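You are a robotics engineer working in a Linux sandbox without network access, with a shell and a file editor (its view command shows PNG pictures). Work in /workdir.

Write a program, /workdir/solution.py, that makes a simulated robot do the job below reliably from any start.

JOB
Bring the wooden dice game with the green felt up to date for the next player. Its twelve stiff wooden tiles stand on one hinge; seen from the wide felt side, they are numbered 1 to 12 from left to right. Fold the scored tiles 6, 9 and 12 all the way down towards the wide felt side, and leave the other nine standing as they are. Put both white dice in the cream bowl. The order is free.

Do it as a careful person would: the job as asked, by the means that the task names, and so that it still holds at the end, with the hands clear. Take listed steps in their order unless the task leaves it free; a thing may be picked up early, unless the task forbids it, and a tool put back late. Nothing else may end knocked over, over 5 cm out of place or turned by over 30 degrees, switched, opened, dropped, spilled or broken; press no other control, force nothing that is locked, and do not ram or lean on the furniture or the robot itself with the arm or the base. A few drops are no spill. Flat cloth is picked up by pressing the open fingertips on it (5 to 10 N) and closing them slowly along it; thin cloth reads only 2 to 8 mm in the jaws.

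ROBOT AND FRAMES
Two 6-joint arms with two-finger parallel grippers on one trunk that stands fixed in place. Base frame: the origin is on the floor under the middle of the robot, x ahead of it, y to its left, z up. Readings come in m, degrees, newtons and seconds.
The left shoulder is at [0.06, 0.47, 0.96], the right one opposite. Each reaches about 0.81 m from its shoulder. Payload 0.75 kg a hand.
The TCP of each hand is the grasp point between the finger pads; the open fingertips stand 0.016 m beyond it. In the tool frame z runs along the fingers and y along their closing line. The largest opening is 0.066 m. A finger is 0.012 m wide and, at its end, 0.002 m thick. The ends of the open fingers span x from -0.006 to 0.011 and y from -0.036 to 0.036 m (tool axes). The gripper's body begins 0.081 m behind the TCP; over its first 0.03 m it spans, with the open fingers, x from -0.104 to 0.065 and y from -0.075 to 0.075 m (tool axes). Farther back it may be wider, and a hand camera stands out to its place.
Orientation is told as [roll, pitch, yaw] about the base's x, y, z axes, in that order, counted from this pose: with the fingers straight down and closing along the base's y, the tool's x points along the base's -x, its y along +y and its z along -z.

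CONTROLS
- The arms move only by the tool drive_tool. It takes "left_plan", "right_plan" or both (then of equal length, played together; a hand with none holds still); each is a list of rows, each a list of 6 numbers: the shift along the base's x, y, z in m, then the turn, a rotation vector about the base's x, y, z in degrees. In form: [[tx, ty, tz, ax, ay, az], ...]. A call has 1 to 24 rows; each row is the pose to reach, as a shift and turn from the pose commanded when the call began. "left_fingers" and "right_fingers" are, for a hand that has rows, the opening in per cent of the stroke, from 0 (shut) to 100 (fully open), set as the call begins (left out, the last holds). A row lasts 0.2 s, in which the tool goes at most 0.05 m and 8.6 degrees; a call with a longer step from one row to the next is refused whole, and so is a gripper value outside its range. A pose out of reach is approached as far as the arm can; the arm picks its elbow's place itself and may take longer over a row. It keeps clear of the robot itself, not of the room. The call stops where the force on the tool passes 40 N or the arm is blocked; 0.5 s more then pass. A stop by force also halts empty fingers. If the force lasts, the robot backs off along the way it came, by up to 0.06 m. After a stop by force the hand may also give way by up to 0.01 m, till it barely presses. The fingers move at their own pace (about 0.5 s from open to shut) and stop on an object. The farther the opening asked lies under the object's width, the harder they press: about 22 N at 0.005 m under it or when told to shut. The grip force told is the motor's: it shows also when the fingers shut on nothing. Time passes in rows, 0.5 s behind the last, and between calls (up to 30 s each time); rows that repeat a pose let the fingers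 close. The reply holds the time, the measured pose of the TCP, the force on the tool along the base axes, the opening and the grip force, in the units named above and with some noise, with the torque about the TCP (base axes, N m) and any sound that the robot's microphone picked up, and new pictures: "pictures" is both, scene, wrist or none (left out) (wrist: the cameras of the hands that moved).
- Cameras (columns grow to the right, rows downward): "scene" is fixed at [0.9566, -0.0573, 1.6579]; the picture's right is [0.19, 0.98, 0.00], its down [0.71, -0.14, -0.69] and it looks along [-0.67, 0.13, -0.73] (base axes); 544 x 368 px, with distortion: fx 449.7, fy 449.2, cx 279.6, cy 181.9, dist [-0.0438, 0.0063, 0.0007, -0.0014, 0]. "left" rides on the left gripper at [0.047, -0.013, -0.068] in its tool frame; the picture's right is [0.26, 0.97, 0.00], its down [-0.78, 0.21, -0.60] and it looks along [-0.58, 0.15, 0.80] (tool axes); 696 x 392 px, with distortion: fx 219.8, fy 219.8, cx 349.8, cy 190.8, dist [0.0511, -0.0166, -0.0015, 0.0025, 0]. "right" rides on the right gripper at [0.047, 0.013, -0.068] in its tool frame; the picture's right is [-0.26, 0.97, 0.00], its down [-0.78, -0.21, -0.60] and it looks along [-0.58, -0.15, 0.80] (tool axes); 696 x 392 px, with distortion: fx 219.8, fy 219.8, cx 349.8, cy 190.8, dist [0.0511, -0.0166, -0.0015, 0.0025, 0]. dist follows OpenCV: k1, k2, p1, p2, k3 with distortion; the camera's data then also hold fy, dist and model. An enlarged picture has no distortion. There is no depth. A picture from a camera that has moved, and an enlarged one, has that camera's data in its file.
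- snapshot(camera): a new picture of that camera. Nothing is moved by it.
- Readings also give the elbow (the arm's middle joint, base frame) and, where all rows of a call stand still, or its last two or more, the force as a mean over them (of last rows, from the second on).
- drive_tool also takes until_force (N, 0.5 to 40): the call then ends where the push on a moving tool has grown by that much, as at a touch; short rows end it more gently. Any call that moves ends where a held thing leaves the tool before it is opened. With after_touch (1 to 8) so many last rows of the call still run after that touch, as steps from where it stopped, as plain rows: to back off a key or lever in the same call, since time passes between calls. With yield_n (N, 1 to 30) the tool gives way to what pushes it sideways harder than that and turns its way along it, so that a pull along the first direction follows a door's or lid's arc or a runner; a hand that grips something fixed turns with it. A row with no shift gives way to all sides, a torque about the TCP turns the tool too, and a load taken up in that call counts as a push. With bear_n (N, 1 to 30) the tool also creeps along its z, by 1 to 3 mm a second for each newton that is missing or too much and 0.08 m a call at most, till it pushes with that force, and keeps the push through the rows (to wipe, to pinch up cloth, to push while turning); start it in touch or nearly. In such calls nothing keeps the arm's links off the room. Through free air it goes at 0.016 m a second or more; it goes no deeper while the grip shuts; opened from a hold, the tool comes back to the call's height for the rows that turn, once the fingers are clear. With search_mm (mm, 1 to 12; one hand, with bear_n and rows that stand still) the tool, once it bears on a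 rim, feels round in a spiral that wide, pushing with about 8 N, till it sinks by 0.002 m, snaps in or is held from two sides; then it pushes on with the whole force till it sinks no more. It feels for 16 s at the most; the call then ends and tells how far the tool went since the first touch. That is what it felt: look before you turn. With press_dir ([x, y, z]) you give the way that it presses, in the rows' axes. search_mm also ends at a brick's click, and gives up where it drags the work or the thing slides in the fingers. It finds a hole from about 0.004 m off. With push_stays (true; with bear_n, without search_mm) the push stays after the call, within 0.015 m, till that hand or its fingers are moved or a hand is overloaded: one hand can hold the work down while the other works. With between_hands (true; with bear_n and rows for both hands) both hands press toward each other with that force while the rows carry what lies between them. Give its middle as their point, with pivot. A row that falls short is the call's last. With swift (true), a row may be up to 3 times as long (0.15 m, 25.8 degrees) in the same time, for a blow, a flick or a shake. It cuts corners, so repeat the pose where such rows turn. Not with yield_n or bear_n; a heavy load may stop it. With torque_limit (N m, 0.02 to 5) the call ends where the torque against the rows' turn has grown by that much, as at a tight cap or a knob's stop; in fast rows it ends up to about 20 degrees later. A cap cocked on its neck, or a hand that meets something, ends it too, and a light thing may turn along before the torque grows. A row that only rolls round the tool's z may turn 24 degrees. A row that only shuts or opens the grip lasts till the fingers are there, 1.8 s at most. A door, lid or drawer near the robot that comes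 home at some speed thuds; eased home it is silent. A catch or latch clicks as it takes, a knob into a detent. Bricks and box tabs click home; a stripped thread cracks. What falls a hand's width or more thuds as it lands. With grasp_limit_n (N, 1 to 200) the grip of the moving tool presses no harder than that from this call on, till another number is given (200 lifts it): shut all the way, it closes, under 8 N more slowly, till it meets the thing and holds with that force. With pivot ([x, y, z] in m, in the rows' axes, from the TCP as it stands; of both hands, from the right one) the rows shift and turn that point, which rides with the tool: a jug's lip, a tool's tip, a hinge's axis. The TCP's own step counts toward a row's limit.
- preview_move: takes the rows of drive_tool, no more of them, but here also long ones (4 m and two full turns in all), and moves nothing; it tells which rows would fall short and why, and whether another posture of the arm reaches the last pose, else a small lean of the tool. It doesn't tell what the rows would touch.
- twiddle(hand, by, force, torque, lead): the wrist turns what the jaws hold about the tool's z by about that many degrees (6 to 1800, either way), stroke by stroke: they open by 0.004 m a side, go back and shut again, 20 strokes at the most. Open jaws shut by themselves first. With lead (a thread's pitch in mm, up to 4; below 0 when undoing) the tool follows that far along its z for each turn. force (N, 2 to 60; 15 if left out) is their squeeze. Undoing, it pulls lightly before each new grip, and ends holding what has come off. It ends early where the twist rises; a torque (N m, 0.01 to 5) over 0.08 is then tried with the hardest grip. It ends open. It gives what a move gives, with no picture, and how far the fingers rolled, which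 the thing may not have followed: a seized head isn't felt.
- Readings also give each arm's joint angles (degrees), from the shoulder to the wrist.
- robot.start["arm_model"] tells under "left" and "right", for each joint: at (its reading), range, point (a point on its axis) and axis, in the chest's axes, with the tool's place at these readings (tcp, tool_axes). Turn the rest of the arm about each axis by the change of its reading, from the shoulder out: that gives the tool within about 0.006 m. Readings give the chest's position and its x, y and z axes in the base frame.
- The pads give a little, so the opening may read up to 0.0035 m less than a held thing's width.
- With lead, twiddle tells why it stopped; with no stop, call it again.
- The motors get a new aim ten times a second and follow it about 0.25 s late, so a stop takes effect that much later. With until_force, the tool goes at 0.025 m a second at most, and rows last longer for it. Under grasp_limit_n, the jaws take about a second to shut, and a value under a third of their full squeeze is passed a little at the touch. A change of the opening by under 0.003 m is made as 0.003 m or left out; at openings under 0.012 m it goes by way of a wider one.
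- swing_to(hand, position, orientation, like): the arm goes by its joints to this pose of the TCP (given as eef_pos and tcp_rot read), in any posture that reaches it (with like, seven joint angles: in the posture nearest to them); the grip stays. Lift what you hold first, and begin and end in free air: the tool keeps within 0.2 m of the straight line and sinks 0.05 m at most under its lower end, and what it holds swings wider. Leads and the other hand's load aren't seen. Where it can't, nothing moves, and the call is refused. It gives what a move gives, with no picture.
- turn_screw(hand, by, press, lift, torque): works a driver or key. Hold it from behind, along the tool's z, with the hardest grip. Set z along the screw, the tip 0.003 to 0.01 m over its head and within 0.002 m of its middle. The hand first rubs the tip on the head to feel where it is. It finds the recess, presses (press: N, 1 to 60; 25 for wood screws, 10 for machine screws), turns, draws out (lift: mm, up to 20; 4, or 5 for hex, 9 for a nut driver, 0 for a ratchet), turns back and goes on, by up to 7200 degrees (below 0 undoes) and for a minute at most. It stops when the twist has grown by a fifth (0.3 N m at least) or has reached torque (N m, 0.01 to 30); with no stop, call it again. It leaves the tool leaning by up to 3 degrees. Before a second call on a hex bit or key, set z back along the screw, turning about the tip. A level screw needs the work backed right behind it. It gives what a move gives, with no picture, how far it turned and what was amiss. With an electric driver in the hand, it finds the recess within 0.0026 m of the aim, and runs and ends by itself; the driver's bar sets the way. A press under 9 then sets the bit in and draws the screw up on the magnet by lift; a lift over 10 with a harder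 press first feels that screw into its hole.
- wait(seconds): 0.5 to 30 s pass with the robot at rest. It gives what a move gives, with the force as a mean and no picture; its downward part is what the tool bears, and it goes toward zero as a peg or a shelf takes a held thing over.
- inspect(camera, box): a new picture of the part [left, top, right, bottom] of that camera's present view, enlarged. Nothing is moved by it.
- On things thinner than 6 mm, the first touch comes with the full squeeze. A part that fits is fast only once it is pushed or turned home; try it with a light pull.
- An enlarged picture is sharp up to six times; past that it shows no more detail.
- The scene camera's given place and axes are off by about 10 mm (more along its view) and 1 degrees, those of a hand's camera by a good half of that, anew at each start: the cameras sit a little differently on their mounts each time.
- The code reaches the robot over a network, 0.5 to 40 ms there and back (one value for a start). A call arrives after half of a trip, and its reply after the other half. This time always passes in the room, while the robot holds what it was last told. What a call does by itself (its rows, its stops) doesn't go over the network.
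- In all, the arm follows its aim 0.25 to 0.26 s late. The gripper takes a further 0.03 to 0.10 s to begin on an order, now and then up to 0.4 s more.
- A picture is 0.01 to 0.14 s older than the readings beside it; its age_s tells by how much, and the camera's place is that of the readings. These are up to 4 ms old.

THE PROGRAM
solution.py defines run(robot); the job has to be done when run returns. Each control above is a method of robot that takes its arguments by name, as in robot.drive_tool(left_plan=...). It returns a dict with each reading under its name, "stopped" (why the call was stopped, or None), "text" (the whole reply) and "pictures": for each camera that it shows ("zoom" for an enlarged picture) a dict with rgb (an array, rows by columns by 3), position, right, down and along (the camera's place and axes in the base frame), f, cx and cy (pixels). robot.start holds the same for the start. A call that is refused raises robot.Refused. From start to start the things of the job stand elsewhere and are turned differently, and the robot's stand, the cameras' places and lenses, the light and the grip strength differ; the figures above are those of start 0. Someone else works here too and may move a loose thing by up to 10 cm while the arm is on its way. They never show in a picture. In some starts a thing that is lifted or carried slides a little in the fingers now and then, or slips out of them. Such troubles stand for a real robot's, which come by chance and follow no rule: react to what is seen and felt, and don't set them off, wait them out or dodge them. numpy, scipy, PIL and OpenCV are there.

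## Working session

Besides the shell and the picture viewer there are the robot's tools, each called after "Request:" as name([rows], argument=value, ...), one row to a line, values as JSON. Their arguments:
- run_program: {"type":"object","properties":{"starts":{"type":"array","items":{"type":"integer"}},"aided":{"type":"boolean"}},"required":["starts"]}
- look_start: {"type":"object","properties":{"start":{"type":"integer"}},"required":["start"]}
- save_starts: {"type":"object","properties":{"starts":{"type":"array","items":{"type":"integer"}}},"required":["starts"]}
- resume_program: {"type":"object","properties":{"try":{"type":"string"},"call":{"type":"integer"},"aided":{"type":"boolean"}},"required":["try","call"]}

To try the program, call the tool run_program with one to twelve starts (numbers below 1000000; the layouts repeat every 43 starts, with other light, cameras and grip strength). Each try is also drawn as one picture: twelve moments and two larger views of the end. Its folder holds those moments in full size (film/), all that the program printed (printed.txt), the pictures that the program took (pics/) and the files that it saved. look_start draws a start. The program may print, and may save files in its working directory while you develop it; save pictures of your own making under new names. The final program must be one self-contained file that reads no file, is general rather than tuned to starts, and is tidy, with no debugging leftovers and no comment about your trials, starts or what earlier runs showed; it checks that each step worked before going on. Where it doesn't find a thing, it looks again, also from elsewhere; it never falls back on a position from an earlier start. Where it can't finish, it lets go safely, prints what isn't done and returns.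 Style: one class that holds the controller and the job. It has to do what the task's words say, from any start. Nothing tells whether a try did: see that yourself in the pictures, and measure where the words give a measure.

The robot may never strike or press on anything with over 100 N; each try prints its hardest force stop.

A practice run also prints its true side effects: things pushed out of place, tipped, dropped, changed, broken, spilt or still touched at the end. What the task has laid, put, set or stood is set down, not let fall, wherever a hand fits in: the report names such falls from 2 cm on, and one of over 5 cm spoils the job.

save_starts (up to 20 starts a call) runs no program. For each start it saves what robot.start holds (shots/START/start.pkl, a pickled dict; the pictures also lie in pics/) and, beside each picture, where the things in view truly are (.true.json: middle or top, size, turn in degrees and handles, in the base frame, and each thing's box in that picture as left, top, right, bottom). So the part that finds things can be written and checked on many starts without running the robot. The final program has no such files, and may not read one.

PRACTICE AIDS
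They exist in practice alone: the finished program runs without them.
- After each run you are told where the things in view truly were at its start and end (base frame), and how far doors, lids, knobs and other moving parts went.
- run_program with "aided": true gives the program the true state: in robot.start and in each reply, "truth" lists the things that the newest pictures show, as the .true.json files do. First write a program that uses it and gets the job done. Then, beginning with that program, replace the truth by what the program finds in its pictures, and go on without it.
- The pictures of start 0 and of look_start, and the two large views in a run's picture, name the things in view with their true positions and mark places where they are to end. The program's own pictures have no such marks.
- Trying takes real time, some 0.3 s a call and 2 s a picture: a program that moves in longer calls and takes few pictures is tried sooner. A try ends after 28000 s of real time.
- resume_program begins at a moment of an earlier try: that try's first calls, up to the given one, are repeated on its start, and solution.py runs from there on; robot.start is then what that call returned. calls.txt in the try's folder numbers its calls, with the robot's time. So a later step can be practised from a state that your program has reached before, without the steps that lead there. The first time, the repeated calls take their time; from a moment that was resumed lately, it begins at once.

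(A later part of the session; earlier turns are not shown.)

```bash
cd /workdir && sed -n 420,830p core.py
```

```text
        return groups
    return outline


def tile_angles(view, origin, rot, angles):
    """The angle of each near tile that the picture leaves no doubt about, from the felt that it covers."""
    rows, columns = np.nonzero(~view.hidden)
    eye, directions = (view.pos - origin) @ rot, view.sights[rows, columns] @ rot
    over_felt = meets_felt(eye, directions, {})
    directions = directions[over_felt]
    rows, columns = rows[over_felt], columns[over_felt]
    wood = view.green < 0.1
    wood &= view.rgb[..., 0] > 0.3 * np.median(view.rgb[rows, columns, 0][wood[rows, columns]])
    covered = 2 * cv2.blur(wood.astype(np.float32), (3, 3))[rows, columns] - 1
    choices = np.arange(0, FOLDED_DEG + 1, 2.5)
    found = {}
    for number in 2 * sorted(angles):
        hinge = tile_frame(number, 0)[0]
        if abs(eye[1] - hinge[1]) > 4.5 * TILE_PITCH:
            continue
        near = hits_box(eye - hinge, directions, np.array([-0.021, -0.012, -0.014]), np.array([0.045, 0.012, 0.045]))
        others = {n: a for n, a in {**angles, **found}.items() if n != number}
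        near[near] = meets_felt(eye, directions[near], others)
        hit = np.array([hits_tile(eye, directions[near], number, angle) for angle in choices])
        score = hit @ covered[near]
        best = np.argmax(score)
        rivals = np.abs(choices - choices[best]) >= 20
        found.pop(number, None)
        if (score[best] - score[rivals] >= 20 + 0.3 * (hit[rivals] != hit[best]).sum(1)).all():
            found[number] = choices[best]
    return found


def dark_spots(view, region):
    """The middles of the small dark marks within a mask."""
    size = 2 * int(view.rgb.shape[0] / 30) + 1
    bright = view.rgb.max(2)
    ground = cv2.morphologyEx(bright, cv2.MORPH_CLOSE, np.ones((size, size), np.uint8))
    count, _, stats, middles = cv2.connectedComponentsWithStats(((bright < 0.6 * ground) & region).astype(np.uint8))
    return middles[1:][stats[1:, cv2.CC_STAT_AREA] >= 3]


def covered_by(view, points):
    """The pixels that the convex body round some points covers."""
    faces = ConvexHull(np.vstack([points - view.pos, np.zeros(3)]), qhull_options="QJ").equations
    return (view.sights @ faces[faces[:, 3] > -1e-7, :3].T < 0).all(-1)


# ---------------------------------------------------------------- the job

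class DiceGameJob:
    def __init__(self, robot):
        self.robot = robot
        self.state = robot.start
        self.arm = {}
        for hand in HANDS:
            model = robot.start["arm_model"][hand]
            shoulder, elbow, wrist = (np.array(model["point"][k]) for k in (1, 3, 5))
            self.arm[hand] = SimpleNamespace(
                model=model, lead=np.zeros(len(JOINT_PLAY)), shoulder=shoulder + robot.start["chest position"],
                span=np.linalg.norm(elbow - shoulder) + np.linalg.norm(wrist - elbow),
                hand_length=np.linalg.norm(np.array(model["tcp"]) - wrist) + TIP[2],
                wrist_limit=np.radians(model["range"][5][1]),
                camera_place=CAMERA_PLACE[hand], camera_axes=CAMERA_AXES[hand],
                bias=np.eye(3), holding=False)
        self.counter = COUNTER_GUESS
        self.game = None
        self.angles = {number: 0.0 for number in range(1, 13)}
        self.unchecked = set(self.angles)
        self.doubtful = set()
        self.bowl = None
        self.bowl_known = False
        self.dice = []
        self.pick_places = []
        self.missed_picks = []
        self.last_held = None
        self.placed = 0

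    # ------------------------------------------------------------ moving

    def pose(self, hand):
        """The fingertip's place and the tool's axes, the latter with the measured bias."""
        read = Rotation.from_euler("xyz", self.state[hand + "_tcp_rot"], degrees=True).as_matrix() @ STRAIGHT_DOWN
        return self.state[hand + "_eef_pos"] + read @ TIP, self.arm[hand].bias @ read

    def opening(self, hand):
        return self.state[hand + "_opening"]

    def drive(self, hand, rows, **options):
        self.state = self.robot.drive_tool(**{hand + "_plan": [list(map(float, row)) for row in rows]}, **options)
        if self.arm[hand].holding:
            self.last_held = self.pose(hand)[0]
            if self.opening(hand) < DIE_HALF:
                self.arm[hand].holding = False
                raise RuntimeError("the die slipped out of the fingers")

    def grip(self, hand, opening):
        if abs(self.opening(hand) - opening) > 0.002:
            self.drive(hand, np.zeros((4, 6)), **{hand + "_fingers": 100 * opening / STROKE})

    def steer(self, hand, shift, spin, count):
        """Go a straight way in so many rows, with the command leading each joint by its play.

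        The hand strays from its readings within a call that flexes a nearly
        straight elbow much, so such a call is cut short. Tells whether it was whole.
        """
        arm = self.arm[hand]
        start = angles = np.radians(self.state[hand + "_joint angles"])
        tcp, rot, _ = kinematics(arm.model, angles)
        commanded, commanded_rot, _ = kinematics(arm.model, angles + arm.lead)
        play = (JOINT_PLAY + PLAY_PER_METRE * apart(self.pose(hand)[0] + shift, arm.shoulder)) / 2
        rows = []
        while len(rows) < min(count, 24) and abs(stretch(angles) - stretch(start)) < 0.3:
            share = (len(rows) + 1) / count
            step = joint_angles(arm.model, tcp + share * shift, turn(share * spin) @ rot, angles) - angles
            angles = angles + step
            arm.lead = np.clip(arm.lead + np.clip(PLAY_RATE * step, -play, play), -play, play)
            place, axes, _ = kinematics(arm.model, angles + arm.lead)
            rows.append(np.r_[place - commanded, np.degrees(turn_of(axes @ commanded_rot.T))])
        self.drive(hand, rows)
        return len(rows) == count

    def move(self, hand, tip, rot, within=0.006, tries=5, step=0.02):
        """Bring the fingertip to a place, adding what the soft joints fall short by; gives the miss."""
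        arm, stops = self.arm[hand], 0
        for _ in range(tries + 8):
            now, now_rot = self.pose(hand)
            spin = turn_of(arm.bias.T @ rot @ now_rot.T @ arm.bias)
            if not tries or np.linalg.norm(tip - now) < within and np.linalg.norm(spin) < 0.045:
                break
            shift = tip - now - (rot - now_rot) @ TIP
            pace = min(step, 0.03 / stretch(np.radians(self.state[hand + "_joint angles"])) ** 1.5)
            tries -= self.steer(hand, shift, spin, int(max(np.linalg.norm(shift) / pace, np.linalg.norm(spin) / 0.08, 1)) + 1)
            stops += bool(self.state["stopped"])
            if stops > 1:
                raise RuntimeError("the %s arm was stopped: %s" % (hand, self.state["stopped"]))
        return np.linalg.norm(tip - self.pose(hand)[0])

    def above(self, tip, rot, height=TRAVEL_HEIGHT):
        """The point back along the fingers that lies at a height over the counter."""
        return tip + rot[:, 2] * (self.counter + height - tip[2]) / rot[2, 2]

    def rise(self, hand):
        """Lift a hand to the travel height, as steeply as its reach allows."""
        tip, rot = self.pose(hand)
        if tip[2] < self.counter + TRAVEL_HEIGHT - 0.02:
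            backs = np.arange(0, 0.07, 0.005)
            goals = np.r_[tip[:2], self.counter + TRAVEL_HEIGHT] - backs[:, None] * flat(self.azimuth(hand, tip))
            goal = goals[np.argmin(self.strain(hand, goals, rot) + (backs / 0.04) ** 2)]
            if self.move(hand, goal, rot, within=0.01) > 0.025:
                raise RuntimeError("the %s hand does not come up" % hand)

    def travel(self, hand, tip, rot):
        """Go to a pose above the things, with the other hand out of the way."""
        other = HANDS[1 - HANDS.index(hand)]
        if apart(self.pose(other)[0], tip) < 0.4 and apart(self.pose(other)[0], self.rest(other)) > 0.05:
            self.park(other)
        self.rise(hand)
        self.move(hand, tip, rot)

    def rest(self, hand):
        return self.arm[hand].shoulder * [1, 1, 0] + [0.24, 0, self.robot.start[hand + "_eef_pos"][2] - TIP[2]]

    def park(self, hand):
        self.rise(hand)
        self.move(hand, self.rest(hand), STRAIGHT_DOWN, within=0.015)

    # ------------------------------------------------------------ planning

    def azimuth(self, hand, point):
        return bearing(point - self.arm[hand].shoulder)

    def nearer_hand(self, point):
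        return min(HANDS, key=lambda hand: apart(point, self.arm[hand].shoulder) + 0.2 * apart(point, self.pose(hand)[0]))

    def strain(self, hand, tips, rot):
        """A cost that grows as the arm nears its full stretch or the wrist its stop."""
        arm = self.arm[hand]
        fingers = rot[..., 2] @ arm.bias
        wrist = tips - arm.hand_length * fingers - arm.shoulder
        span = np.maximum(np.linalg.norm(wrist, axis=-1),
                          np.linalg.norm(tips - arm.hand_length * rot[..., 2] - arm.shoulder, axis=-1))
        pitch = np.arcsin(wrist[..., 2] / span) - np.arccos(np.minimum(span / arm.span, 1))
        forearm = unit(wrist * [1, 1, 0]) * np.cos(pitch)[..., None] + np.sin(pitch)[..., None] * UP
        bend = np.arccos(np.clip((forearm * fingers).sum(-1), -1, 1))
        return (np.maximum(span - (arm.span - 0.04), 0) / 0.02) ** 2 \
            + (np.maximum(span - (arm.span - 0.014), 0) / 0.002) ** 2 \
            + np.degrees(np.maximum(bend - (arm.wrist_limit - 0.08), 0)) ** 2

    def clearance(self, points, tile=None):
        """How far points are from the counter, the game (but for one tile) and the bowl."""
        gap = points[..., 2] - self.counter
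        if self.game is not None:
            local = (points - self.game.origin) @ self.game.rot
            section = np.stack([box_distance(local[..., :2], -GAME_HALF, GAME_HALF), local[..., 2]], -1)
            gap = np.minimum(gap, box_distance(section, np.array([-1.0, 0]), np.array([0, FELT_HEIGHT])))
            gap = np.minimum(gap, box_distance(section, np.array([-0.012, 0]), np.array([0, WALL_HEIGHT + WALL_ROUND])))
            if gap.min() < 0.06:
                for number, angle in self.angles.items():
                    if number != tile:
                        hinge, axes = tile_frame(number, angle)
                        gap = np.minimum(gap, box_distance((local - hinge) @ axes, TILE_LOW, TILE_HIGH))
        if self.bowl is not None:
            section = np.stack([apart(points, self.bowl), points[..., 2] - self.bowl[2]], -1)
            wall = np.min([np.linalg.norm(section - a - (b - a) * np.clip(
                (section - a) @ (b - a) / ((b - a) @ (b - a)), 0, 1)[..., None], axis=-1)
                for a, b in zip(BOWL_WALL[:-1], BOWL_WALL[1:])], axis=0)
            under = section[..., 1] < np.interp(section[..., 0], *BOWL_WALL.T, right=-1)
            gap = np.minimum(gap, np.where(under, wall - 0.008, wall))
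        return gap

    def cheapest(self, hand, options, opening, tile=None, avoid=()):
        """Of options (cost, tool axes, fingertip path), the best in reach and clear of things."""
        body = hand_points(hand, opening)
        best = SimpleNamespace(cost=np.inf)
        costs, rots, paths = (np.array(part) for part in zip(*options))
        costs = costs + self.strain(hand, paths, rots[:, None]).max(1)
        order = np.argsort(costs)
        for cost, rot, path in zip(costs[order], rots[order], paths[order]):
            if cost >= best.cost:
                break
            points = path[:, None] + body @ rot.T
            gap = self.clearance(points, tile).min()
            for point in avoid:
                gap = min(gap, np.linalg.norm(points - point, axis=-1).min() - 0.012)
            cost += (max(0.009 - gap, 0) / 0.003) ** 2 + (max(0.004 - gap, 0) / 0.0012) ** 2
            if cost < best.cost:
                best = SimpleNamespace(cost=cost, rot=rot, path=path, gap=gap, hand=hand)
        return best

    def approach(self, tip, rot):
        """The straight way in along the fingers, from the travel height to a point."""
        return np.array([self.above(tip, rot), tip - 0.04 * rot[:, 2], tip - 0.02 * rot[:, 2], tip])

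    def look_from(self, hand, tip, heading=None):
        """Hold the fingertip near a point, as upright as the arm allows."""
        toward = self.azimuth(hand, tip)
        heading = toward if heading is None else heading
        options = [(self.strain(hand, spot, rot) + (tilt / 12) ** 2 + (back / 0.02) ** 2, spot, rot)
                   for tilt in range(0, 45, 4) for rot in [leaning(heading, tilt, toward)]
                   for back in np.arange(0, 0.4, 0.02) for spot in [tip - back * flat(toward)]]
        self.travel(hand, *min(options, key=lambda option: option[0])[1:])

    # ------------------------------------------------------------ seeing

    def make_view(self, camera, picture):
        """A picture with its camera's best known place, and the images that edges are sought in."""
        red, green, blue = np.moveaxis(cv2.GaussianBlur(picture["rgb"].astype(np.float32), (0, 0), 0.7), -1, 0)
        axes = np.array([picture["right"], picture["down"], picture["along"]]).T
        view = SimpleNamespace(
            camera=camera, rgb=picture["rgb"], pos=np.array(picture["position"], float),
            rot=Rotation.from_matrix(axes).as_matrix(), centre=np.array([picture["cx"], picture["cy"]]),
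            focal=np.array([picture["f"], picture.get("fy", picture["f"])]),
            dist=np.array(picture.get("dist", np.zeros(5)), float), hidden=np.zeros(red.shape, bool),
            green=(green - red) / (green + red + 20), light=np.log(red + green + 60),
            white=(blue + 10) / (np.maximum(red, green) + 10), blue=blue / 255)
        view.pivot, view.reach, hulls = view.pos, np.inf, []
        if camera in HANDS:
            arm = self.arm[camera]
            read = view.rot @ CAMERA_AXES[camera].T
            view.pivot = view.pos + read @ (TIP - CAMERA_PLACE[camera])
            view.bias, view.tool, view.reach = arm.bias, arm.bias @ read, 0.35
            view.tcp = view.pivot - view.tool @ TIP
            view.pos, view.rot = view.tcp + view.tool @ arm.camera_place, view.tool @ arm.camera_axes
            held = [TIP - GRASP_DEPTH * UP + 1.4 * DIE_HALF * CUBE] if arm.holding else []
            hulls = [view.tcp + hull @ view.tool.T for hull in finger_hulls(self.opening(camera)) + held]
        view.sights = rays(view, np.indices(red.shape)[::-1].reshape(2, -1).T).reshape(*red.shape, 3)
        for hull in hulls:
            view.hidden |= covered_by(view, hull)
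        return view

    def look(self, camera):
        """A new picture. A hand first holds its pose for a row, which brings it closest to its readings."""
        if camera in HANDS:
            self.drive(camera, np.zeros((1, 6)))
        return self.make_view(camera, self.robot.snapshot(camera=camera)["pictures"][camera])

    def zoom(self, view, point, radius):
        """An enlarged picture of what lies within a radius of a point."""
        size = np.array(view.rgb.shape[1::-1])
        half = size / 2 * np.clip(2 * radius * pixels_per_metre(view, point) / size[1], 1 / 6, 0.98)
        middle = np.clip(project(view, point), half, size - half)
        box = [int(value) for value in np.r_[middle - half, middle + half]]
        return self.make_view(view.camera, self.robot.inspect(camera=view.camera, box=box)["pictures"]["zoom"])

    def calibrate(self, hand):
        """Find how the camera sits on its mount, from the open fingers in its picture."""
        arm = self.arm[hand]
        self.grip(hand, STROKE)
        for aside in (0.2, 0.05, 0.3, None):
            view = self.look(hand)
            outline = finger_outline(self.opening(hand))
            points, normals, image, least = outline(view, view.tcp, view.tool)[0]
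            span = np.arange(-0.0195, 0.02, 0.0013)
            shifts = np.stack(np.meshgrid(span, span, 1.7 * span), -1).reshape(-1, 3) @ view.rot.T
            shift = best_shift(view, (points[::2], normals[::2], image, least), shifts, 2.5)[0]
            fit = fit_edges(view, view.tcp + shift, view.tool, outline, (8, 6, 4, 3, 2, 2),
                            [0.02] * 3 + [1e-6] + [0.01] * 3, pivot=view.pos)
            if fit.share > 0.85:
                tcp, tool = fit.seen
                arm.camera_place, arm.camera_axes = (view.pos - tcp) @ tool, tool.T @ view.rot
                return
            if aside:
                self.look_from(hand, np.array([0.4, SIDE[hand] * aside, self.counter + 0.16]))
        raise RuntimeError("the %s camera does not show its fingers clearly" % hand)

    def straighten(self, view, fit):
        """Things stand upright, so the lean that a fit shows is the hand's own."""
        if view.camera in HANDS:
            arm = self.arm[view.camera]
            arm.bias = turn(-fit.skew * [1, 1, 0]) @ view.bias

    def viewpoints(self, near=None):
        """Pictures from one place after another, those closest to a point first."""
        yield self.look("scene")
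        spots = [np.array([x, y, self.counter + 0.21]) for x in (0.30, 0.42) for y in (-0.08, 0.12, -0.28, 0.32, -0.48)]
        if near is not None:
            spots.sort(key=lambda spot: apart(spot, near))
        for spot in spots:
            hand = self.nearer_hand(spot)
            self.look_from(hand, spot, self.azimuth(hand, spot) / 3)
            self.grip(hand, STROKE)
            yield self.look(hand)

    def felt_middle(self, view):
        """The middle of the largest green patch on the counter, if it can be the felt."""
        height = self.counter + FELT_HEIGHT
        plan = from_above(view, np.minimum(view.green, 0.6 - view.white + view.green), height) > 0.12
        count, _, stats, middles = cv2.connectedComponentsWithStats(plan.astype(np.uint8))
        if count < 2 or stats[1:, cv2.CC_STAT_AREA].max() * CELL ** 2 < 0.012:
            return None
        column, row = middles[1 + np.argmax(stats[1:, cv2.CC_STAT_AREA])].astype(int)
        return np.r_[GRID[row, column], self.counter]

    def match_game(self, view, middle):
        """The game's rough place, each way round: the turn and shift at which its felt matches the green best."""
        plan = np.nan_to_num(np.sign(from_above(view, view.green, self.counter + FELT_HEIGHT) - 0.1))[::2, ::2]
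        half = 56
        plan = np.pad(plan, half)
        span = np.arange(-half, half + 1) * 2 * CELL
        spots = np.stack(np.meshgrid(span, span, [FELT_HEIGHT], indexing="ij"), -1).reshape(-1, 3)
        matches = []
        for yaw in np.radians(np.arange(0, 360, 5)):
            rot = turn(yaw * UP)
            local, eye = spots @ rot, (view.pos - middle) @ rot
            inside = (np.abs(local[:, :2]) < GAME_HALF + 0.015).all(1)
            pattern = np.zeros(len(spots), np.float32)
            pattern[inside] = 2.0 * meets_felt(eye, local[inside] - eye, self.angles) - 1
            score = cv2.matchTemplate(plan, pattern.reshape(len(span), -1), cv2.TM_CCORR)
            row, column = np.unravel_index(np.argmax(score), score.shape)
            matches.append((score.max(), np.r_[GRID[2 * row, 2 * column], self.counter], rot))
        matches = [match[1:] for match in sorted(matches, key=lambda match: -match[0])]
        return matches[0], next(match for match in matches if match[1][:, 0] @ matches[0][1][:, 0] < -0.9)

    def fit_game(self, view, guesses, radii):
        """Measure the game in a hand's picture; gives its place as that camera sees it, or None."""
        spread = [0.02, 0.02, 0.008, 0.05] + [0.04, 0.04, 1e-6]
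        fits = []
        for origin, rot in guesses:
            for aside in (0, -0.012, 0.012):
                rough = fit_edges(view, origin + aside * rot[:, 1], rot, game_outline(self.angles, False), radii, spread)
                fits.append(fit_edges(view, *rough.seen, game_outline(self.angles, True), (6, 4, 3, 2, 2), spread))
                if fits[-1].share > 0.85:
                    break
        fit = max(fits, key=lambda fit: fit.share * fit.count)
        if fit.share < (0.8 if len(guesses) > 1 else 0.65) or fit.count < 80:
            return None
        at, axes = fit.seen
        level = turn(np.cross(axes[:, 2], UP))
        self.game = SimpleNamespace(origin=view.pivot + level @ (at - view.pivot), rot=level @ axes)
        self.arm[view.camera].bias = level @ view.bias
        return fit.seen

    def find_game(self):
        for view in self.viewpoints(self.game and self.game.origin):
            middle = self.felt_middle(view)
            if middle is None:
                continue
            hand = self.nearer_hand(middle)
            self.grip(hand, STROKE)
            for back, height in ((0.10, 0.2), (0.14, 0.24)):
                self.look_from(hand, middle + [-back, 0, height], 0.0)
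                view = self.look(hand)
                closer = self.felt_middle(view)
                if closer is not None:
                    middle = closer
                    if self.fit_game(view, self.match_game(view, middle), (24, 16, 10, 6)) is not None:
                        self.counter = self.game.origin[2]
                        return
        raise RuntimeError("the game is not found")

    def fit_bowl(self, view, near=None):
        """Find the bowl by its rim; tells whether the picture shows it."""
        spots = pale_spots(view, self.counter + BOWL_HEIGHT, BOWL_RADIUS - 0.015, BOWL_RADIUS + 0.015, 0.02)
        if near is not None:
            spots = [near] + [spot for spot in spots if apart(spot, near) < 0.15]
        span = np.arange(-0.03, 0.031, 0.003)
        shifts = np.stack(np.meshgrid(span, span, span[6:-6:2]), -1).reshape(-1, 3)
        for guess in spots[:6]:
            guess = guess * [1, 1, 0] + self.counter * UP
            scale = pixels_per_metre(view, guess + BOWL_HEIGHT * UP) / 1000
            shift = best_shift(view, rim_outline(view, guess, np.eye(3))[0], shifts, max(1.5, 2 * scale))[0]
            fit = fit_edges(view, guess + shift, np.eye(3), rim_outline,
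                            [max(3, int(scale * mm)) for mm in (7, 5, 3, 2, 1.5)],
                            [0.02, 0.02, 0.005, 1e-6, 0.025, 0.025, 1e-6])
            share, count = (0.8, 48) if near is None else (0.7 if apart(fit.origin, near) < 0.012 else 0.8, 30)
            if fit.share > share and fit.count >= count and abs(fit.origin[2] - self.counter) < 0.025:
                self.bowl = fit.origin
                self.straighten(view, fit)
                return True
        return False
```

```bash
cd /workdir && sed -n 830,1240p core.py
```

```text
        return False

    def find_bowl(self):
        """Find the bowl and measure it from close by."""
        for view in self.viewpoints(self.bowl if self.bowl is not None else self.game and self.game.origin):
            if self.fit_bowl(view) and any(self.bowl_views(self.nearer_hand(self.bowl))):
                self.bowl_known = True
                return
        raise RuntimeError("the bowl is not found")

    def bowl_views(self, hand):
        """Pictures from over the bowl, from different sides, in which its rim is found."""
        toward = self.azimuth(hand, self.bowl)
        for heading in toward + np.array([0, 0.6, -0.6]):
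            self.look_from(hand, self.bowl + 0.13 * UP - 0.035 * flat(heading), heading)
            self.grip(hand, STROKE)
            view = self.look(hand)
            if self.fit_bowl(view, self.bowl):
                yield view

    def fit_die(self, view, guess):
        """Enlarge a spot and fit a die there; gives the fit, or None if it is no die."""
        if not in_sight(view, guess):
            return None
        view = self.zoom(view, guess, 0.028)
        scale = pixels_per_metre(view, guess) / 1000
        span = np.arange(-0.014, 0.0141, 0.001)
        shifts = np.stack(np.meshgrid(span, span, [0]), -1).reshape(-1, 3)
        starts = []
        for yaw in np.radians(np.arange(0, 90, 11.25)):
            shift, score = best_shift(view, die_outline(view, guess, turn(yaw * UP))[0], shifts, 1.2 * scale)
            starts.append((score, guess + shift, turn(yaw * UP)))
        depth, lean = (0.006, 0.03) if view.camera in HANDS else (0.001, 1e-6)
        fit = fit_edges(view, *max(starts, key=lambda start: start[0])[1:], die_outline,
                        [max(3, int(scale * mm)) for mm in (3, 2, 1.5, 1, 0.7, 0.5)],
                        [0.02, 0.02, depth, 0.3, lean, lean, 1e-6])
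        at, axes = fit.seen
        pips = dark_spots(view, covered_by(view, at + (DIE_HALF - DIE_ROUND / 2) * CUBE @ axes.T) & ~view.hidden)
        if fit.share < 0.6 or fit.count < 32 or not len(pips) or abs(fit.origin[2] - self.counter - DIE_HALF) > 0.02:
            return None
        return fit

    def loose_dice(self, view, near=None):
        """A die that a picture shows outside the bowl, near a point if one is given, and its neighbour."""
        spots = pale_spots(view, self.counter + 1.4 * DIE_HALF, 0.002, 0.024, 0.08)
        spots = [spot - 0.4 * DIE_HALF * UP for spot in spots if not self.in_bowl(spot)][:8]
        if near is not None:
            spots = [spot for spot in spots if apart(spot, near) < 0.15][:5]
            spots = sorted(spots, key=lambda spot: apart(spot, near) > 0.05) + [near]
        found = []
        for spot in spots[:6]:
            if len(found) + self.placed < DICE and all(0.014 < apart(spot, die.origin) < 0.07 for die in found):
                fit = self.fit_die(view, spot)
                if fit and not self.in_bowl(fit.origin) and all(apart(fit.origin, die.origin) > 0.012 for die in found):
                    found.append(fit)
        return found

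    def in_bowl(self, point):
        return self.bowl is not None and apart(point, self.bowl) < 0.035

    def find_dice(self, near):
        """Look until a die is seen outside the bowl; tells whether one is."""
        for hand in HANDS:
            self.park(hand)
        for view in self.viewpoints(near):
            self.dice = self.loose_dice(view)
            if self.dice and (view.camera in HANDS or len(self.missed_picks) < 2):
                return True
        return False

    def pips_in_bowl(self, view):
        """The places of the pips that show in the bowl."""
        view = self.zoom(view, self.bowl + 0.02 * UP, 0.05)
        floor = self.bowl + 0.025 * UP + 0.045 * flat(np.linspace(0, 2 * np.pi, 24))
        rim = self.bowl + BOWL_HEIGHT * UP + (BOWL_RADIUS - 0.005) * flat(np.linspace(0, 2 * np.pi, 24))
        fingers = cv2.dilate(view.hidden.astype(np.uint8), np.ones((15, 15), np.uint8)) > 0
        pips = dark_spots(view, covered_by(view, floor) & covered_by(view, rim) & ~fingers)
        height = self.bowl[2] + BOWL_WALL[0, 1] + 1.5 * DIE_HALF
        return on_plane(view, pips, height) if len(pips) else np.zeros((0, 3))

    def count_in_bowl(self, hand, expected):
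        """How many dice show in the bowl: the pips of two spread wider than one die."""
        count = 0
        for view in self.bowl_views(hand):
            pips = self.pips_in_bowl(view)
            if len(pips):
                count = max(count, 1 + int(apart(pips[:, None], pips).max() > 2.6 * DIE_HALF))
            if count >= expected:
                return expected
        return count

    # ------------------------------------------------------------ tiles

    def at_tile(self, number, path, aside=0.0):
        """Points (x, z) from a tile's hinge, in the base frame."""
        local = tile_frame(number, 0)[0] + np.insert(np.array(path, float), 1, aside, axis=-1)
        return self.game.origin + local @ self.game.rot.T

    def facing(self, hand):
        """The heading across the hinge that points away from a hand's shoulder."""
        across = bearing(self.game.rot[:, 0])
        return across + np.pi * (np.cos(across - self.azimuth(hand, self.game.origin)) < 0)

    def plan_stroke(self, number, path, hands=HANDS):
        """The hand, its lean and its offset along the hinge that leave a tile's neighbours the most room."""
        corners = [hinge + axes @ np.where(corner + (1,), TILE_HIGH, TILE_LOW)
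                   for other in {number - 1, number + 1} & set(self.angles)
                   for hinge, axes in [tile_frame(other, self.angles[other])] for corner in np.ndindex(2, 2)]
        corners = self.game.origin + np.array(corners) @ self.game.rot.T
        points = self.at_tile(number, path)
        dense = np.linspace(points[:-1], points[1:], 8).reshape(-1, 1, 3)
        plans = []
        for hand in hands:
            facing = self.facing(hand)
            swing = np.angle(np.exp(1j * (self.azimuth(hand, points[-1]) - facing)))
            for aside in (-0.004, -0.002, 0, 0.002, 0.004):
                shift, options = aside * self.game.rot[:, 1], []
                for tilt in range(0, 40, 2):
                    for share in (0, 0.4, 0.8, 1.2):
                        rot = leaning(facing, tilt, facing + share * swing)
                        room = max(wedge_distance((corners - dense - shift) @ rot).min(), -0.002)
                        cost = (tilt / 20) ** 2 + (aside / 0.004) ** 2 + (max(0.011 - room, 0) / 0.003) ** 2
                        options.append((cost, rot, points + shift))
                plans.append(self.cheapest(hand, options, 0.0, tile=number))
                plans[-1].aside = aside
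        return min(plans, key=lambda plan: plan.cost)

    def measure_game(self, hand):
        """Measure the game anew from where a hand is; gives the picture and the game as it shows there."""
        view = self.look(hand)
        seen = self.fit_game(view, [(self.game.origin, self.game.rot)], (16, 10, 6))
        if seen is None:
            self.find_game()
            raise RuntimeError("the game was not where it had been seen")
        return view, *seen

    def push_tile(self, number, path, angle):
        """Set the shut fingertips at the start of a path and push a tile along it, toward an angle."""
        plan = self.plan_stroke(number, path)
        hand = plan.hand
        if plan.cost > 45:
            raise RuntimeError("tile %d is out of reach" % number)
        self.travel(hand, self.at_tile(number, OVER_TILE[0]), plan.rot)
        self.grip(hand, 0.0)
        for stage, allowed in zip(OVER_TILE, (0.03, 0.013)):
            self.move(hand, self.at_tile(number, stage, plan.aside), plan.rot, within=0.005)
            self.measure_game(hand)
            if np.linalg.norm(self.at_tile(number, stage) - self.pose(hand)[0]) > allowed:
                raise RuntimeError("the game was not where it had been seen")
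            plan = self.plan_stroke(number, path, [hand])
        if path[0][0] > 0:
            self.move(hand, self.at_tile(number, (path[0][0], OVER_TILE[-1][1]), plan.aside), plan.rot)
        self.unchecked |= {number - 1, number, number + 1} & set(self.angles)
        self.move(hand, plan.path[0], plan.rot, within=0.004, step=0.008)
        if all(self.move(hand, point, plan.rot, within=0.002, tries=1, step=0.006) < 0.006 for point in plan.path[1:]):
            self.angles[number] = angle
        self.move(hand, self.at_tile(number, OVER_TILE[-1], plan.aside), plan.rot, within=0.012, tries=3)

    def view_tile(self, number):
        """Look down on a tile from one side and another; an unexpected angle has to show twice."""
        inward = 1 if number < 6 else -1
        for offset in (1.5, -1.5, 3, -3, 0):
            spot = self.at_tile(number + inward * offset, (-0.012, 0.11))
            hand = self.nearer_hand(spot)
            self.look_from(hand, spot, self.facing(hand))
            for other, angle in tile_angles(*self.measure_game(hand), self.angles).items():
                self.doubtful.discard(other)
                self.unchecked.add(other)
                if abs(angle - self.angles[other]) <= TILE_PLAY_DEG:
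                    self.unchecked.remove(other)
                self.angles[other] = angle
            if number not in self.unchecked:
                return
        self.unchecked.remove(number)
        self.doubtful.add(number)

    def tiles_wrong(self):
        return [number for number in sorted(self.angles, reverse=True)
                if abs(self.angles[number] - (FOLDED_DEG if number in SCORED else 0)) > TILE_PLAY_DEG]

    def pushes_due(self):
        """Leaning tiles to stand up again, then scored ones to fold, each with its path and its angle."""
        wrong = self.tiles_wrong()
        return [(n, RAISE_PATH, 0.0) for n in wrong if n not in SCORED and self.angles[n] < TOPPLE_DEG] + \
            [(n, FOLD_PATH if self.angles[n] < TOPPLE_DEG else PRESS_PATH, FOLDED_DEG) for n in wrong if n in SCORED]

    def tend_tiles(self):
        """Look at a tile that may have moved since it was seen, or else push the next one."""
        if self.game is None:
            self.find_game()
        elif self.unchecked:
            self.view_tile(max(self.unchecked, key=lambda number: (number in SCORED, number)))
        else:
            self.push_tile(*self.pushes_due()[0])

    # ------------------------------------------------------------ dice

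    def plan_pick(self, hand, die):
        """The lean at which the jaws close on two faces of a die."""
        toward = self.azimuth(hand, die.origin)
        missed = [heading for other, place, heading in self.missed_picks
                  if other == hand and apart(place, die.origin) < 0.05]
        options = []
        for face in bearing(die.rot[:, 0]) + np.arange(4) * np.pi / 2:
            for twist in (0, -10, 10, -22, 22, 45):
                heading = face + np.radians(twist)
                if np.cos(heading - toward) > -0.2:
                    for tilt in range(0, 41, 4):
                        rot = leaning(heading, tilt, heading)
                        cost = (tilt / 16) ** 2 + abs(twist) / 4 + 2 * (1 - np.cos(heading - toward)) \
                            + 3 * np.sum(np.cos(np.subtract(missed, heading)) > 0.8)
                        options.append((cost, rot, self.approach(self.grasp_point(die, rot), rot)))
        others = [other.origin for other in self.dice if apart(other.origin, die.origin) > 0.012]
        return self.cheapest(hand, options, PICK_OPENING, avoid=others)

    @staticmethod
    def grasp_point(die, rot):
        return die.origin + GRASP_DEPTH * rot[:, 2]

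    def plan_release(self, hand, pips=()):
        """Where in the bowl, and at what lean, to set a die down."""
        toward = self.azimuth(hand, self.bowl)
        places = []
        for radius in (0.008, 0.016, 0.024, 0.032, 0.042):
            slope = np.interp(radius + DIE_HALF / 2, *BOWL_WALL.T) - BOWL_WALL[0, 1]
            for spot in self.bowl + radius * flat(toward + np.arange(8) * np.pi / 4):
                crowding = np.mean([max(0.022 - apart(spot, pip), 0) / 0.004 for pip in pips] or [0])
                for fall in RELEASE_HEIGHTS:
                    if fall > slope + 0.002:
                        cost = (radius / 0.025) ** 2 + (fall / 0.01) ** 2 + max(fall - 0.016, 0) / 0.001 \
                            + crowding ** 2 * (1 if fall < 2 * DIE_HALF else 0.4)
                        places.append((cost, spot + (BOWL_WALL[0, 1] + DIE_HALF + fall) * UP))
        options = [(cost + (tilt / 20) ** 2 + (twist / 30) ** 2, rot, self.approach(place + GRASP_DEPTH * rot[:, 2], rot))
                   for tilt in range(0, 52, 3) for twist in (-25, 0, 25)
                   for rot in [leaning(toward + np.radians(twist), tilt, toward)] for cost, place in places]
        return self.cheapest(hand, options, RELEASE_OPENING, avoid=pips)

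    def plan_rest(self, hand, near):
        """A free place for a die toward a point; between things that stand on the counter, so never off it."""
        known = [self.bowl, *self.pick_places]
        if self.game is not None:
            known += list(self.game.origin + GAME_HALF * CUBE[::2, :2] @ self.game.rot[:, :2].T)
        area = cv2.convexHull(np.array(known, np.float32)[:, :2].copy())
        spots = [np.r_[spot, self.counter + DIE_HALF] for spot in GRID[::10, ::10].reshape(-1, 2)
                 if cv2.pointPolygonTest(area, tuple(spot), True) > 0.01]
        spots = [spot for spot in spots if self.clearance(spot + 0.04 * UP) > 0.035 and apart(spot, self.bowl) > 0.11]
        options = []
        for spot in spots + self.pick_places[-1:]:
            toward = self.azimuth(hand, spot)
            for tilt in range(0, 41, 8):
                rot = leaning(toward, tilt, toward)
                cost = (tilt / 12) ** 2 + apart(spot, near) / 0.03 \
                    + 50 * any(apart(spot, die.origin) < 0.05 for die in self.dice)
                options.append((cost, rot, self.approach(spot + 0.004 * UP + GRASP_DEPTH * rot[:, 2], rot)))
        return self.cheapest(hand, options, RELEASE_OPENING)

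    def pick(self, hand, die):
        """Close in on a die, looking again at every stage, and lift it."""
        plan = self.plan_pick(hand, die)
        for _ in range(4):
            self.travel(hand, plan.path[0], plan.rot)
            self.grip(hand, STROKE)
            view, before = self.look(hand), die.origin
            self.dice = self.loose_dice(view, before)
            if not self.dice:
                raise RuntimeError("the die is not where it was seen")
            die = min(self.dice, key=lambda die: apart(die.origin, before))
            self.straighten(view, die)
            plan = self.plan_pick(hand, die)
            if plan.cost > 45:
                raise RuntimeError("the %s hand cannot get at the die" % hand)
            if apart(die.origin, before) < 0.03:
                break
        self.grip(hand, PICK_OPENING)
        self.move(hand, plan.path[0], plan.rot, within=0.01)
        for back, allowed in ((0.035, 0.012), (0.012, 0.006)):
            self.move(hand, self.grasp_point(die, plan.rot) - back * plan.rot[:, 2], plan.rot, within=0.003, step=0.015)
            seen = self.fit_die(self.look(hand), die.origin)
            if seen is None or apart(seen.origin, die.origin) > allowed:
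                raise RuntimeError("the die is not where it was seen")
            die = seen
        self.move(hand, self.grasp_point(die, plan.rot), plan.rot, within=0.0015, tries=4, step=0.006)
        self.grip(hand, 0.0)
        if not DIE_HALF < self.opening(hand) < 2.5 * DIE_HALF:
            self.grip(hand, PICK_OPENING)
            raise RuntimeError("the fingers did not close on the die")
        self.arm[hand].holding = True
        self.pick_places.append(die.origin)
        self.dice = [other for other in self.dice if apart(other.origin, die.origin) > 0.012]
        self.rise(hand)

    def set_down(self, hand, tip, rot):
        if self.move(hand, tip, rot, within=0.002, tries=3, step=0.01) > 0.008:
            raise RuntimeError("the die does not get down to its place")
        self.arm[hand].holding = False
        self.grip(hand, RELEASE_OPENING)
        self.rise(hand)

    def put_on_counter(self, hand, near):
        plan = self.plan_rest(hand, near)
        for _ in range(3):
            self.travel(hand, plan.path[0], plan.rot)
            view, before = self.look(hand), plan.path[-1]
            self.fit_bowl(view, self.bowl)
            self.dice += self.loose_dice(view, before)
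            plan = self.plan_rest(hand, near)
            if apart(plan.path[-1], before) < 0.03:
                break
        for point in plan.path[:-1:2]:
            self.move(hand, point, plan.rot, within=0.005)
        self.set_down(hand, plan.path[-1], plan.rot)
        self.dice.append(SimpleNamespace(origin=plan.path[-1], rot=turn(bearing(plan.rot[:, 0]) * UP)))

    def put_in_bowl(self, hand):
        """Carry the die over the bowl, measure the bowl from there and set the die on a free spot."""
        plan = self.plan_release(hand)
        for _ in range(5):
            if plan.cost > 80:
                break
            self.travel(hand, plan.path[0], plan.rot)
            view, before = self.look(hand), self.bowl
            if not self.fit_bowl(view, before):
                if not self.fit_bowl(self.look("scene")):
                    break
                plan = self.plan_release(hand)
                continue
            plan = self.plan_release(hand, self.pips_in_bowl(view))
            if apart(self.bowl, before) > 0.025 or plan.cost > 80:
                continue
            self.move(hand, plan.path[0], plan.rot, within=0.01)
            self.move(hand, self.above(plan.path[-1], plan.rot, BOWL_HEIGHT + 0.02), plan.rot, within=0.004)
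            before = self.bowl
            if self.fit_bowl(self.look(hand), before) and apart(self.bowl, before) < 0.01:
                self.move(hand, plan.path[-2] + self.bowl - before, plan.rot, within=0.003, step=0.012)
                return self.set_down(hand, plan.path[-1] + self.bowl - before, plan.rot)
        self.bowl_known = False
        raise RuntimeError("no way into the bowl is found")

    def move_die(self):
        """Bring one loose die into the bowl or, if no hand reaches both, half way there."""
        if not self.bowl_known:
            self.find_bowl()
        release = {hand: self.plan_release(hand).cost for hand in HANDS}
        setter = min(HANDS, key=release.get)
        if not self.dice and not self.find_dice(self.last_held if self.last_held is not None else self.bowl):
            self.placed = self.count_in_bowl(setter, DICE)
            if self.placed < DICE:
                raise RuntimeError("a die is not found")
            return
        cost, die, hand = min(((self.plan_pick(hand, die).cost + min(release[hand], release[setter] + 12), die, hand)
                               for die in self.dice for hand in HANDS), key=lambda choice: choice[0])
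        try:
            self.pick(hand, die)
        except RuntimeError:
            self.missed_picks.append((hand, die.origin, bearing(-self.pose(hand)[1][:, 0])))
            raise
        self.missed_picks = []
        if release[hand] > release[setter] + 12:
            self.put_on_counter(hand, self.arm[setter].shoulder)
        else:
            self.put_in_bowl(hand)
            self.last_held = None
            self.placed = self.count_in_bowl(hand, self.placed + 1)

    # ------------------------------------------------------------ the whole

    def let_go(self, hand):
        """Bring a hand clear of the things, empty."""
        self.rise(hand)
        if self.arm[hand].holding:
            self.put_on_counter(hand, self.pick_places[-1])

    def attempt(self, step, *arguments):
        """Run a step; tells whether it went through."""
        try:
            step(*arguments)
            return True
        except (RuntimeError, self.robot.Refused) as trouble:
            print("Trouble:", trouble)
            return False

    def persist(self, step, done, tries):
        """Repeat a step until its work is done, clearing the hands after each trouble."""
        for _ in range(tries):
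            if not done() and not self.attempt(step):
                for hand in HANDS:
                    any(self.attempt(self.let_go, hand) for _ in range(3))

    def run(self):
        for hand in HANDS:
            self.attempt(self.calibrate, hand)
        self.persist(self.find_game, lambda: self.game is not None, 2)
        self.persist(self.move_die, lambda: self.placed == DICE, 12)
        self.persist(self.tend_tiles, lambda: not self.pushes_due() and not self.unchecked, 28)
        for hand in HANDS:
            self.attempt(self.park, hand)
        undone = ["tile %d is not as it should be" % number for number in self.tiles_wrong()]
        undone += ["tile %d could not be checked" % number for number in sorted(self.unchecked | self.doubtful)]
        if self.placed < DICE:
            undone.append("only %d of the dice are seen in the bowl" % self.placed)
        print("Not done: " + "; ".join(undone) if undone else "Done.")


def run(robot):
    DiceGameJob(robot).run()
```

```bash
cd /workdir && ./mk.sh dev && cat mk.sh && cat tail.py && cat sm.py
```

```text
#!/bin/bash
# mk.sh dev [extra.py] | final
if [ "$1" = final ]; then cp core.py solution.py; else cat core.py $2 tail.py > solution.py; fi
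python3 -m py_compile solution.py


# ======== development logging ========
import pickle as _pk, traceback as _tb, time as _time
_LOG, _TR = [], []
def _strip(r):
    r = {k: v for k, v in r.items() if k != 'text' or r.get('stopped')}
    if 'pictures' in r: r['pictures'] = {c: {k: v for k, v in p.items() if k != 'rgb'} for c, p in r['pictures'].items()}
    return r
class _Proxy:
    def __init__(s, r): s._r = r; s.start = r.start; s.Refused = r.Refused
    def __getattr__(s, n):
        f = getattr(s._r, n)
        def g(**k):
            r = f(**k); _LOG.append((n, k, _strip(r)))
            if r.get('stopped'): _t('STOPPED', r['stopped'])
            return r
        return g
def _f(a):
    if isinstance(a, np.ndarray): return str(np.round(a, 4).tolist()) if a.size <= 3 else '(%s)' % (a.shape,)
    if isinstance(a, (float, np.floating)): return '%.4g' % a
    if isinstance(a, dict): return '{' + ' '.join('%s:%s' % (k, _f(v)) for k, v in a.items()) + '}'
    if isinstance(a, SimpleNamespace):
        if hasattr(a, 'rgb'): return a.camera
        if hasattr(a, 'share'): return 'fit(%s yaw %.0f skew %s n %d sh %.2f)' % (_f(a.origin), np.degrees(bearing(a.rot[:, 0])), np.round(np.degrees(a.skew), 1).tolist(), a.count, a.share)
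        if hasattr(a, 'gap'): return 'plan(%s cost %.1f gap %.1f tilt %.0f head %.0f end %s)' % (a.hand, a.cost, a.gap * 1000, np.degrees(np.arccos(min(1, -a.rot[2, 2]))), np.degrees(bearing(-a.rot[:, 0])), _f(a.path[-1]))
    return str(a)[:90]
def _t(*a): _TR.append('%d/%d ' % (len(_LOG), sum(len(x[2].get('pictures') or ()) for x in _LOG)) + ' '.join(_f(x) for x in a))
def _wrap(name, show):
    f = getattr(DiceGameJob, name, None)
    if f is None: return
    def g(self, *a, **k):
        if show is None: _t('>>', name, *[x for x in a[:2] if not isinstance(x, tuple)])
        try: r = f(self, *a, **k)
        except Exception as e: _t('!!', name, repr(e)); raise
        if show: _t(name, *show(self, a, k, r))
        return r
    setattr(DiceGameJob, name, g)
for _n in ('find_game', 'find_bowl', 'find_dice', 'push_tile', 'view_tile', 'pick', 'put_in_bowl', 'put_on_counter', 'park', 'set_down'): _wrap(_n, None)
_wrap('count_in_bowl', lambda s, a, k, r: (a[1], '->', r))
_ta = tile_angles
def tile_angles(*a):
    r = _ta(*a); _t('read_tiles', {n: int(v) for n, v in sorted(r.items())}); return r
_wrap('move', lambda s, a, k, r: (a[0], a[1], 'err', np.round((s.pose(a[0])[0] - a[1]) * 1000, 1), 'el', round(s.state[a[0] + '_joint angles'][3]), 'F', np.round(s.state[a[0] + '_contact_force'])))
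_wrap('grip', lambda s, a, k, r: (a[0], a[1], s.opening(a[0])))
_wrap('fit_game', lambda s, a, k, r: (r is not None, s.game and s.game.origin, s.game and np.degrees(bearing(s.game.rot[:, 0])), 'bias', np.round(np.degrees(turn_of(s.arm[a[0].camera].bias)), 1)))
_wrap('fit_bowl', lambda s, a, k, r: (a[0], r, s.bowl))
_wrap('fit_die', lambda s, a, k, r: (a[0], a[1], r is not None))
_wrap('pips_in_bowl', lambda s, a, k, r: (np.round((r - s.bowl)[:, :2] * 1000).astype(int).tolist(),))
_wrap('cheapest', lambda s, a, k, r: (r,))
_st = DiceGameJob.steer
def _steer(s, hand, shift, spin, count):
    a = s.pose(hand)[0] + shift; r0 = s.pose(hand)[1]; r = _st(s, hand, shift, spin, count)
    if r: _t('      steer', hand[0], np.round(shift * 1000), 'miss', np.round((s.pose(hand)[0] - a - (turn(spin) @ r0 - r0) @ TIP) * 1000, 1))
    return r
DiceGameJob.steer = _steer
import copy as _cp
_VIEWS = []
_mv = DiceGameJob.make_view
def _make_view(s, camera, picture):
    _VIEWS.append(_cp.deepcopy(dict(camera=camera, picture={k: v for k, v in picture.items() if k != 'rgb'}, state=_strip(s.state), job={k: v for k, v in vars(s).items() if k not in ('robot', 'state')})))
    return _mv(s, camera, picture)
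DiceGameJob.make_view = _make_view
_fe = fit_edges
def fit_edges(view, origin, rot, outline, *a, **k):
    r = _fe(view, origin, rot, outline, *a, **k); _t('   ', outline.__qualname__[:6], r)
    if _HOOK: _HOOK(view, outline, r)
    return r
_HOOK = None
_run = run
def run(robot):
    try: _run(_Proxy(robot))
    except Exception: print(_tb.format_exc()[-700:])
    finally:
        if not getattr(robot, '__dict__', {}).get('offline'):
            _pk.dump((_strip(robot.start), _LOG), open('log.pkl', 'wb')); _pk.dump(_VIEWS, open('views.pkl', 'wb')); open('trace.txt', 'w').write('\n'.join(_TR) + '\n')
"""one-line summaries of traces: sm.py 008"""
import sys,glob,re,numpy as np
for d in sorted(glob.glob(f'runs/{sys.argv[1]}_*'),key=lambda d:int(d.split('start')[1])):
    L=open(d+'/trace.txt').read().splitlines()
    g=lambda p:[l for l in L if re.search(p,l)]
    F=[np.linalg.norm(eval(l.split(' F ')[1])) for l in g(' move ')]
    sh=lambda p:' '.join(l.split('sh ')[1][1:4] for l in g(p))
    last=[];
    for i,l in enumerate(L):
        if '>> set_down' in l:
            c=[x for x in L[:i] if 'cheapest' in x][-1]; last.append(re.search(r'\((\w)\w+ cost (\S+) gap (\S+) tilt (\S+)',c).groups())
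    print(d[5:],L[-1].split()[0],'Fmax %.0f'%max(F),'fing',sh('finger fit'),'set',['/'.join(x) for x in last],'cnt',[l.split('count_in_bowl ')[1] for l in g(' count_in_bowl')],'views',len(g('>> view_tile')),'push',[l.split()[-1] for l in g('>> push_tile')],'failfit b%d g%d d%d'%(len(g('fit_bowl [lr].*False')),len(g('fit_game False')),len(g('fit_die .*False'))),'reads',len(g('read_tiles')))
    for l in g('!!|STOPPED')[:8]: print('     ',l[:130])
```

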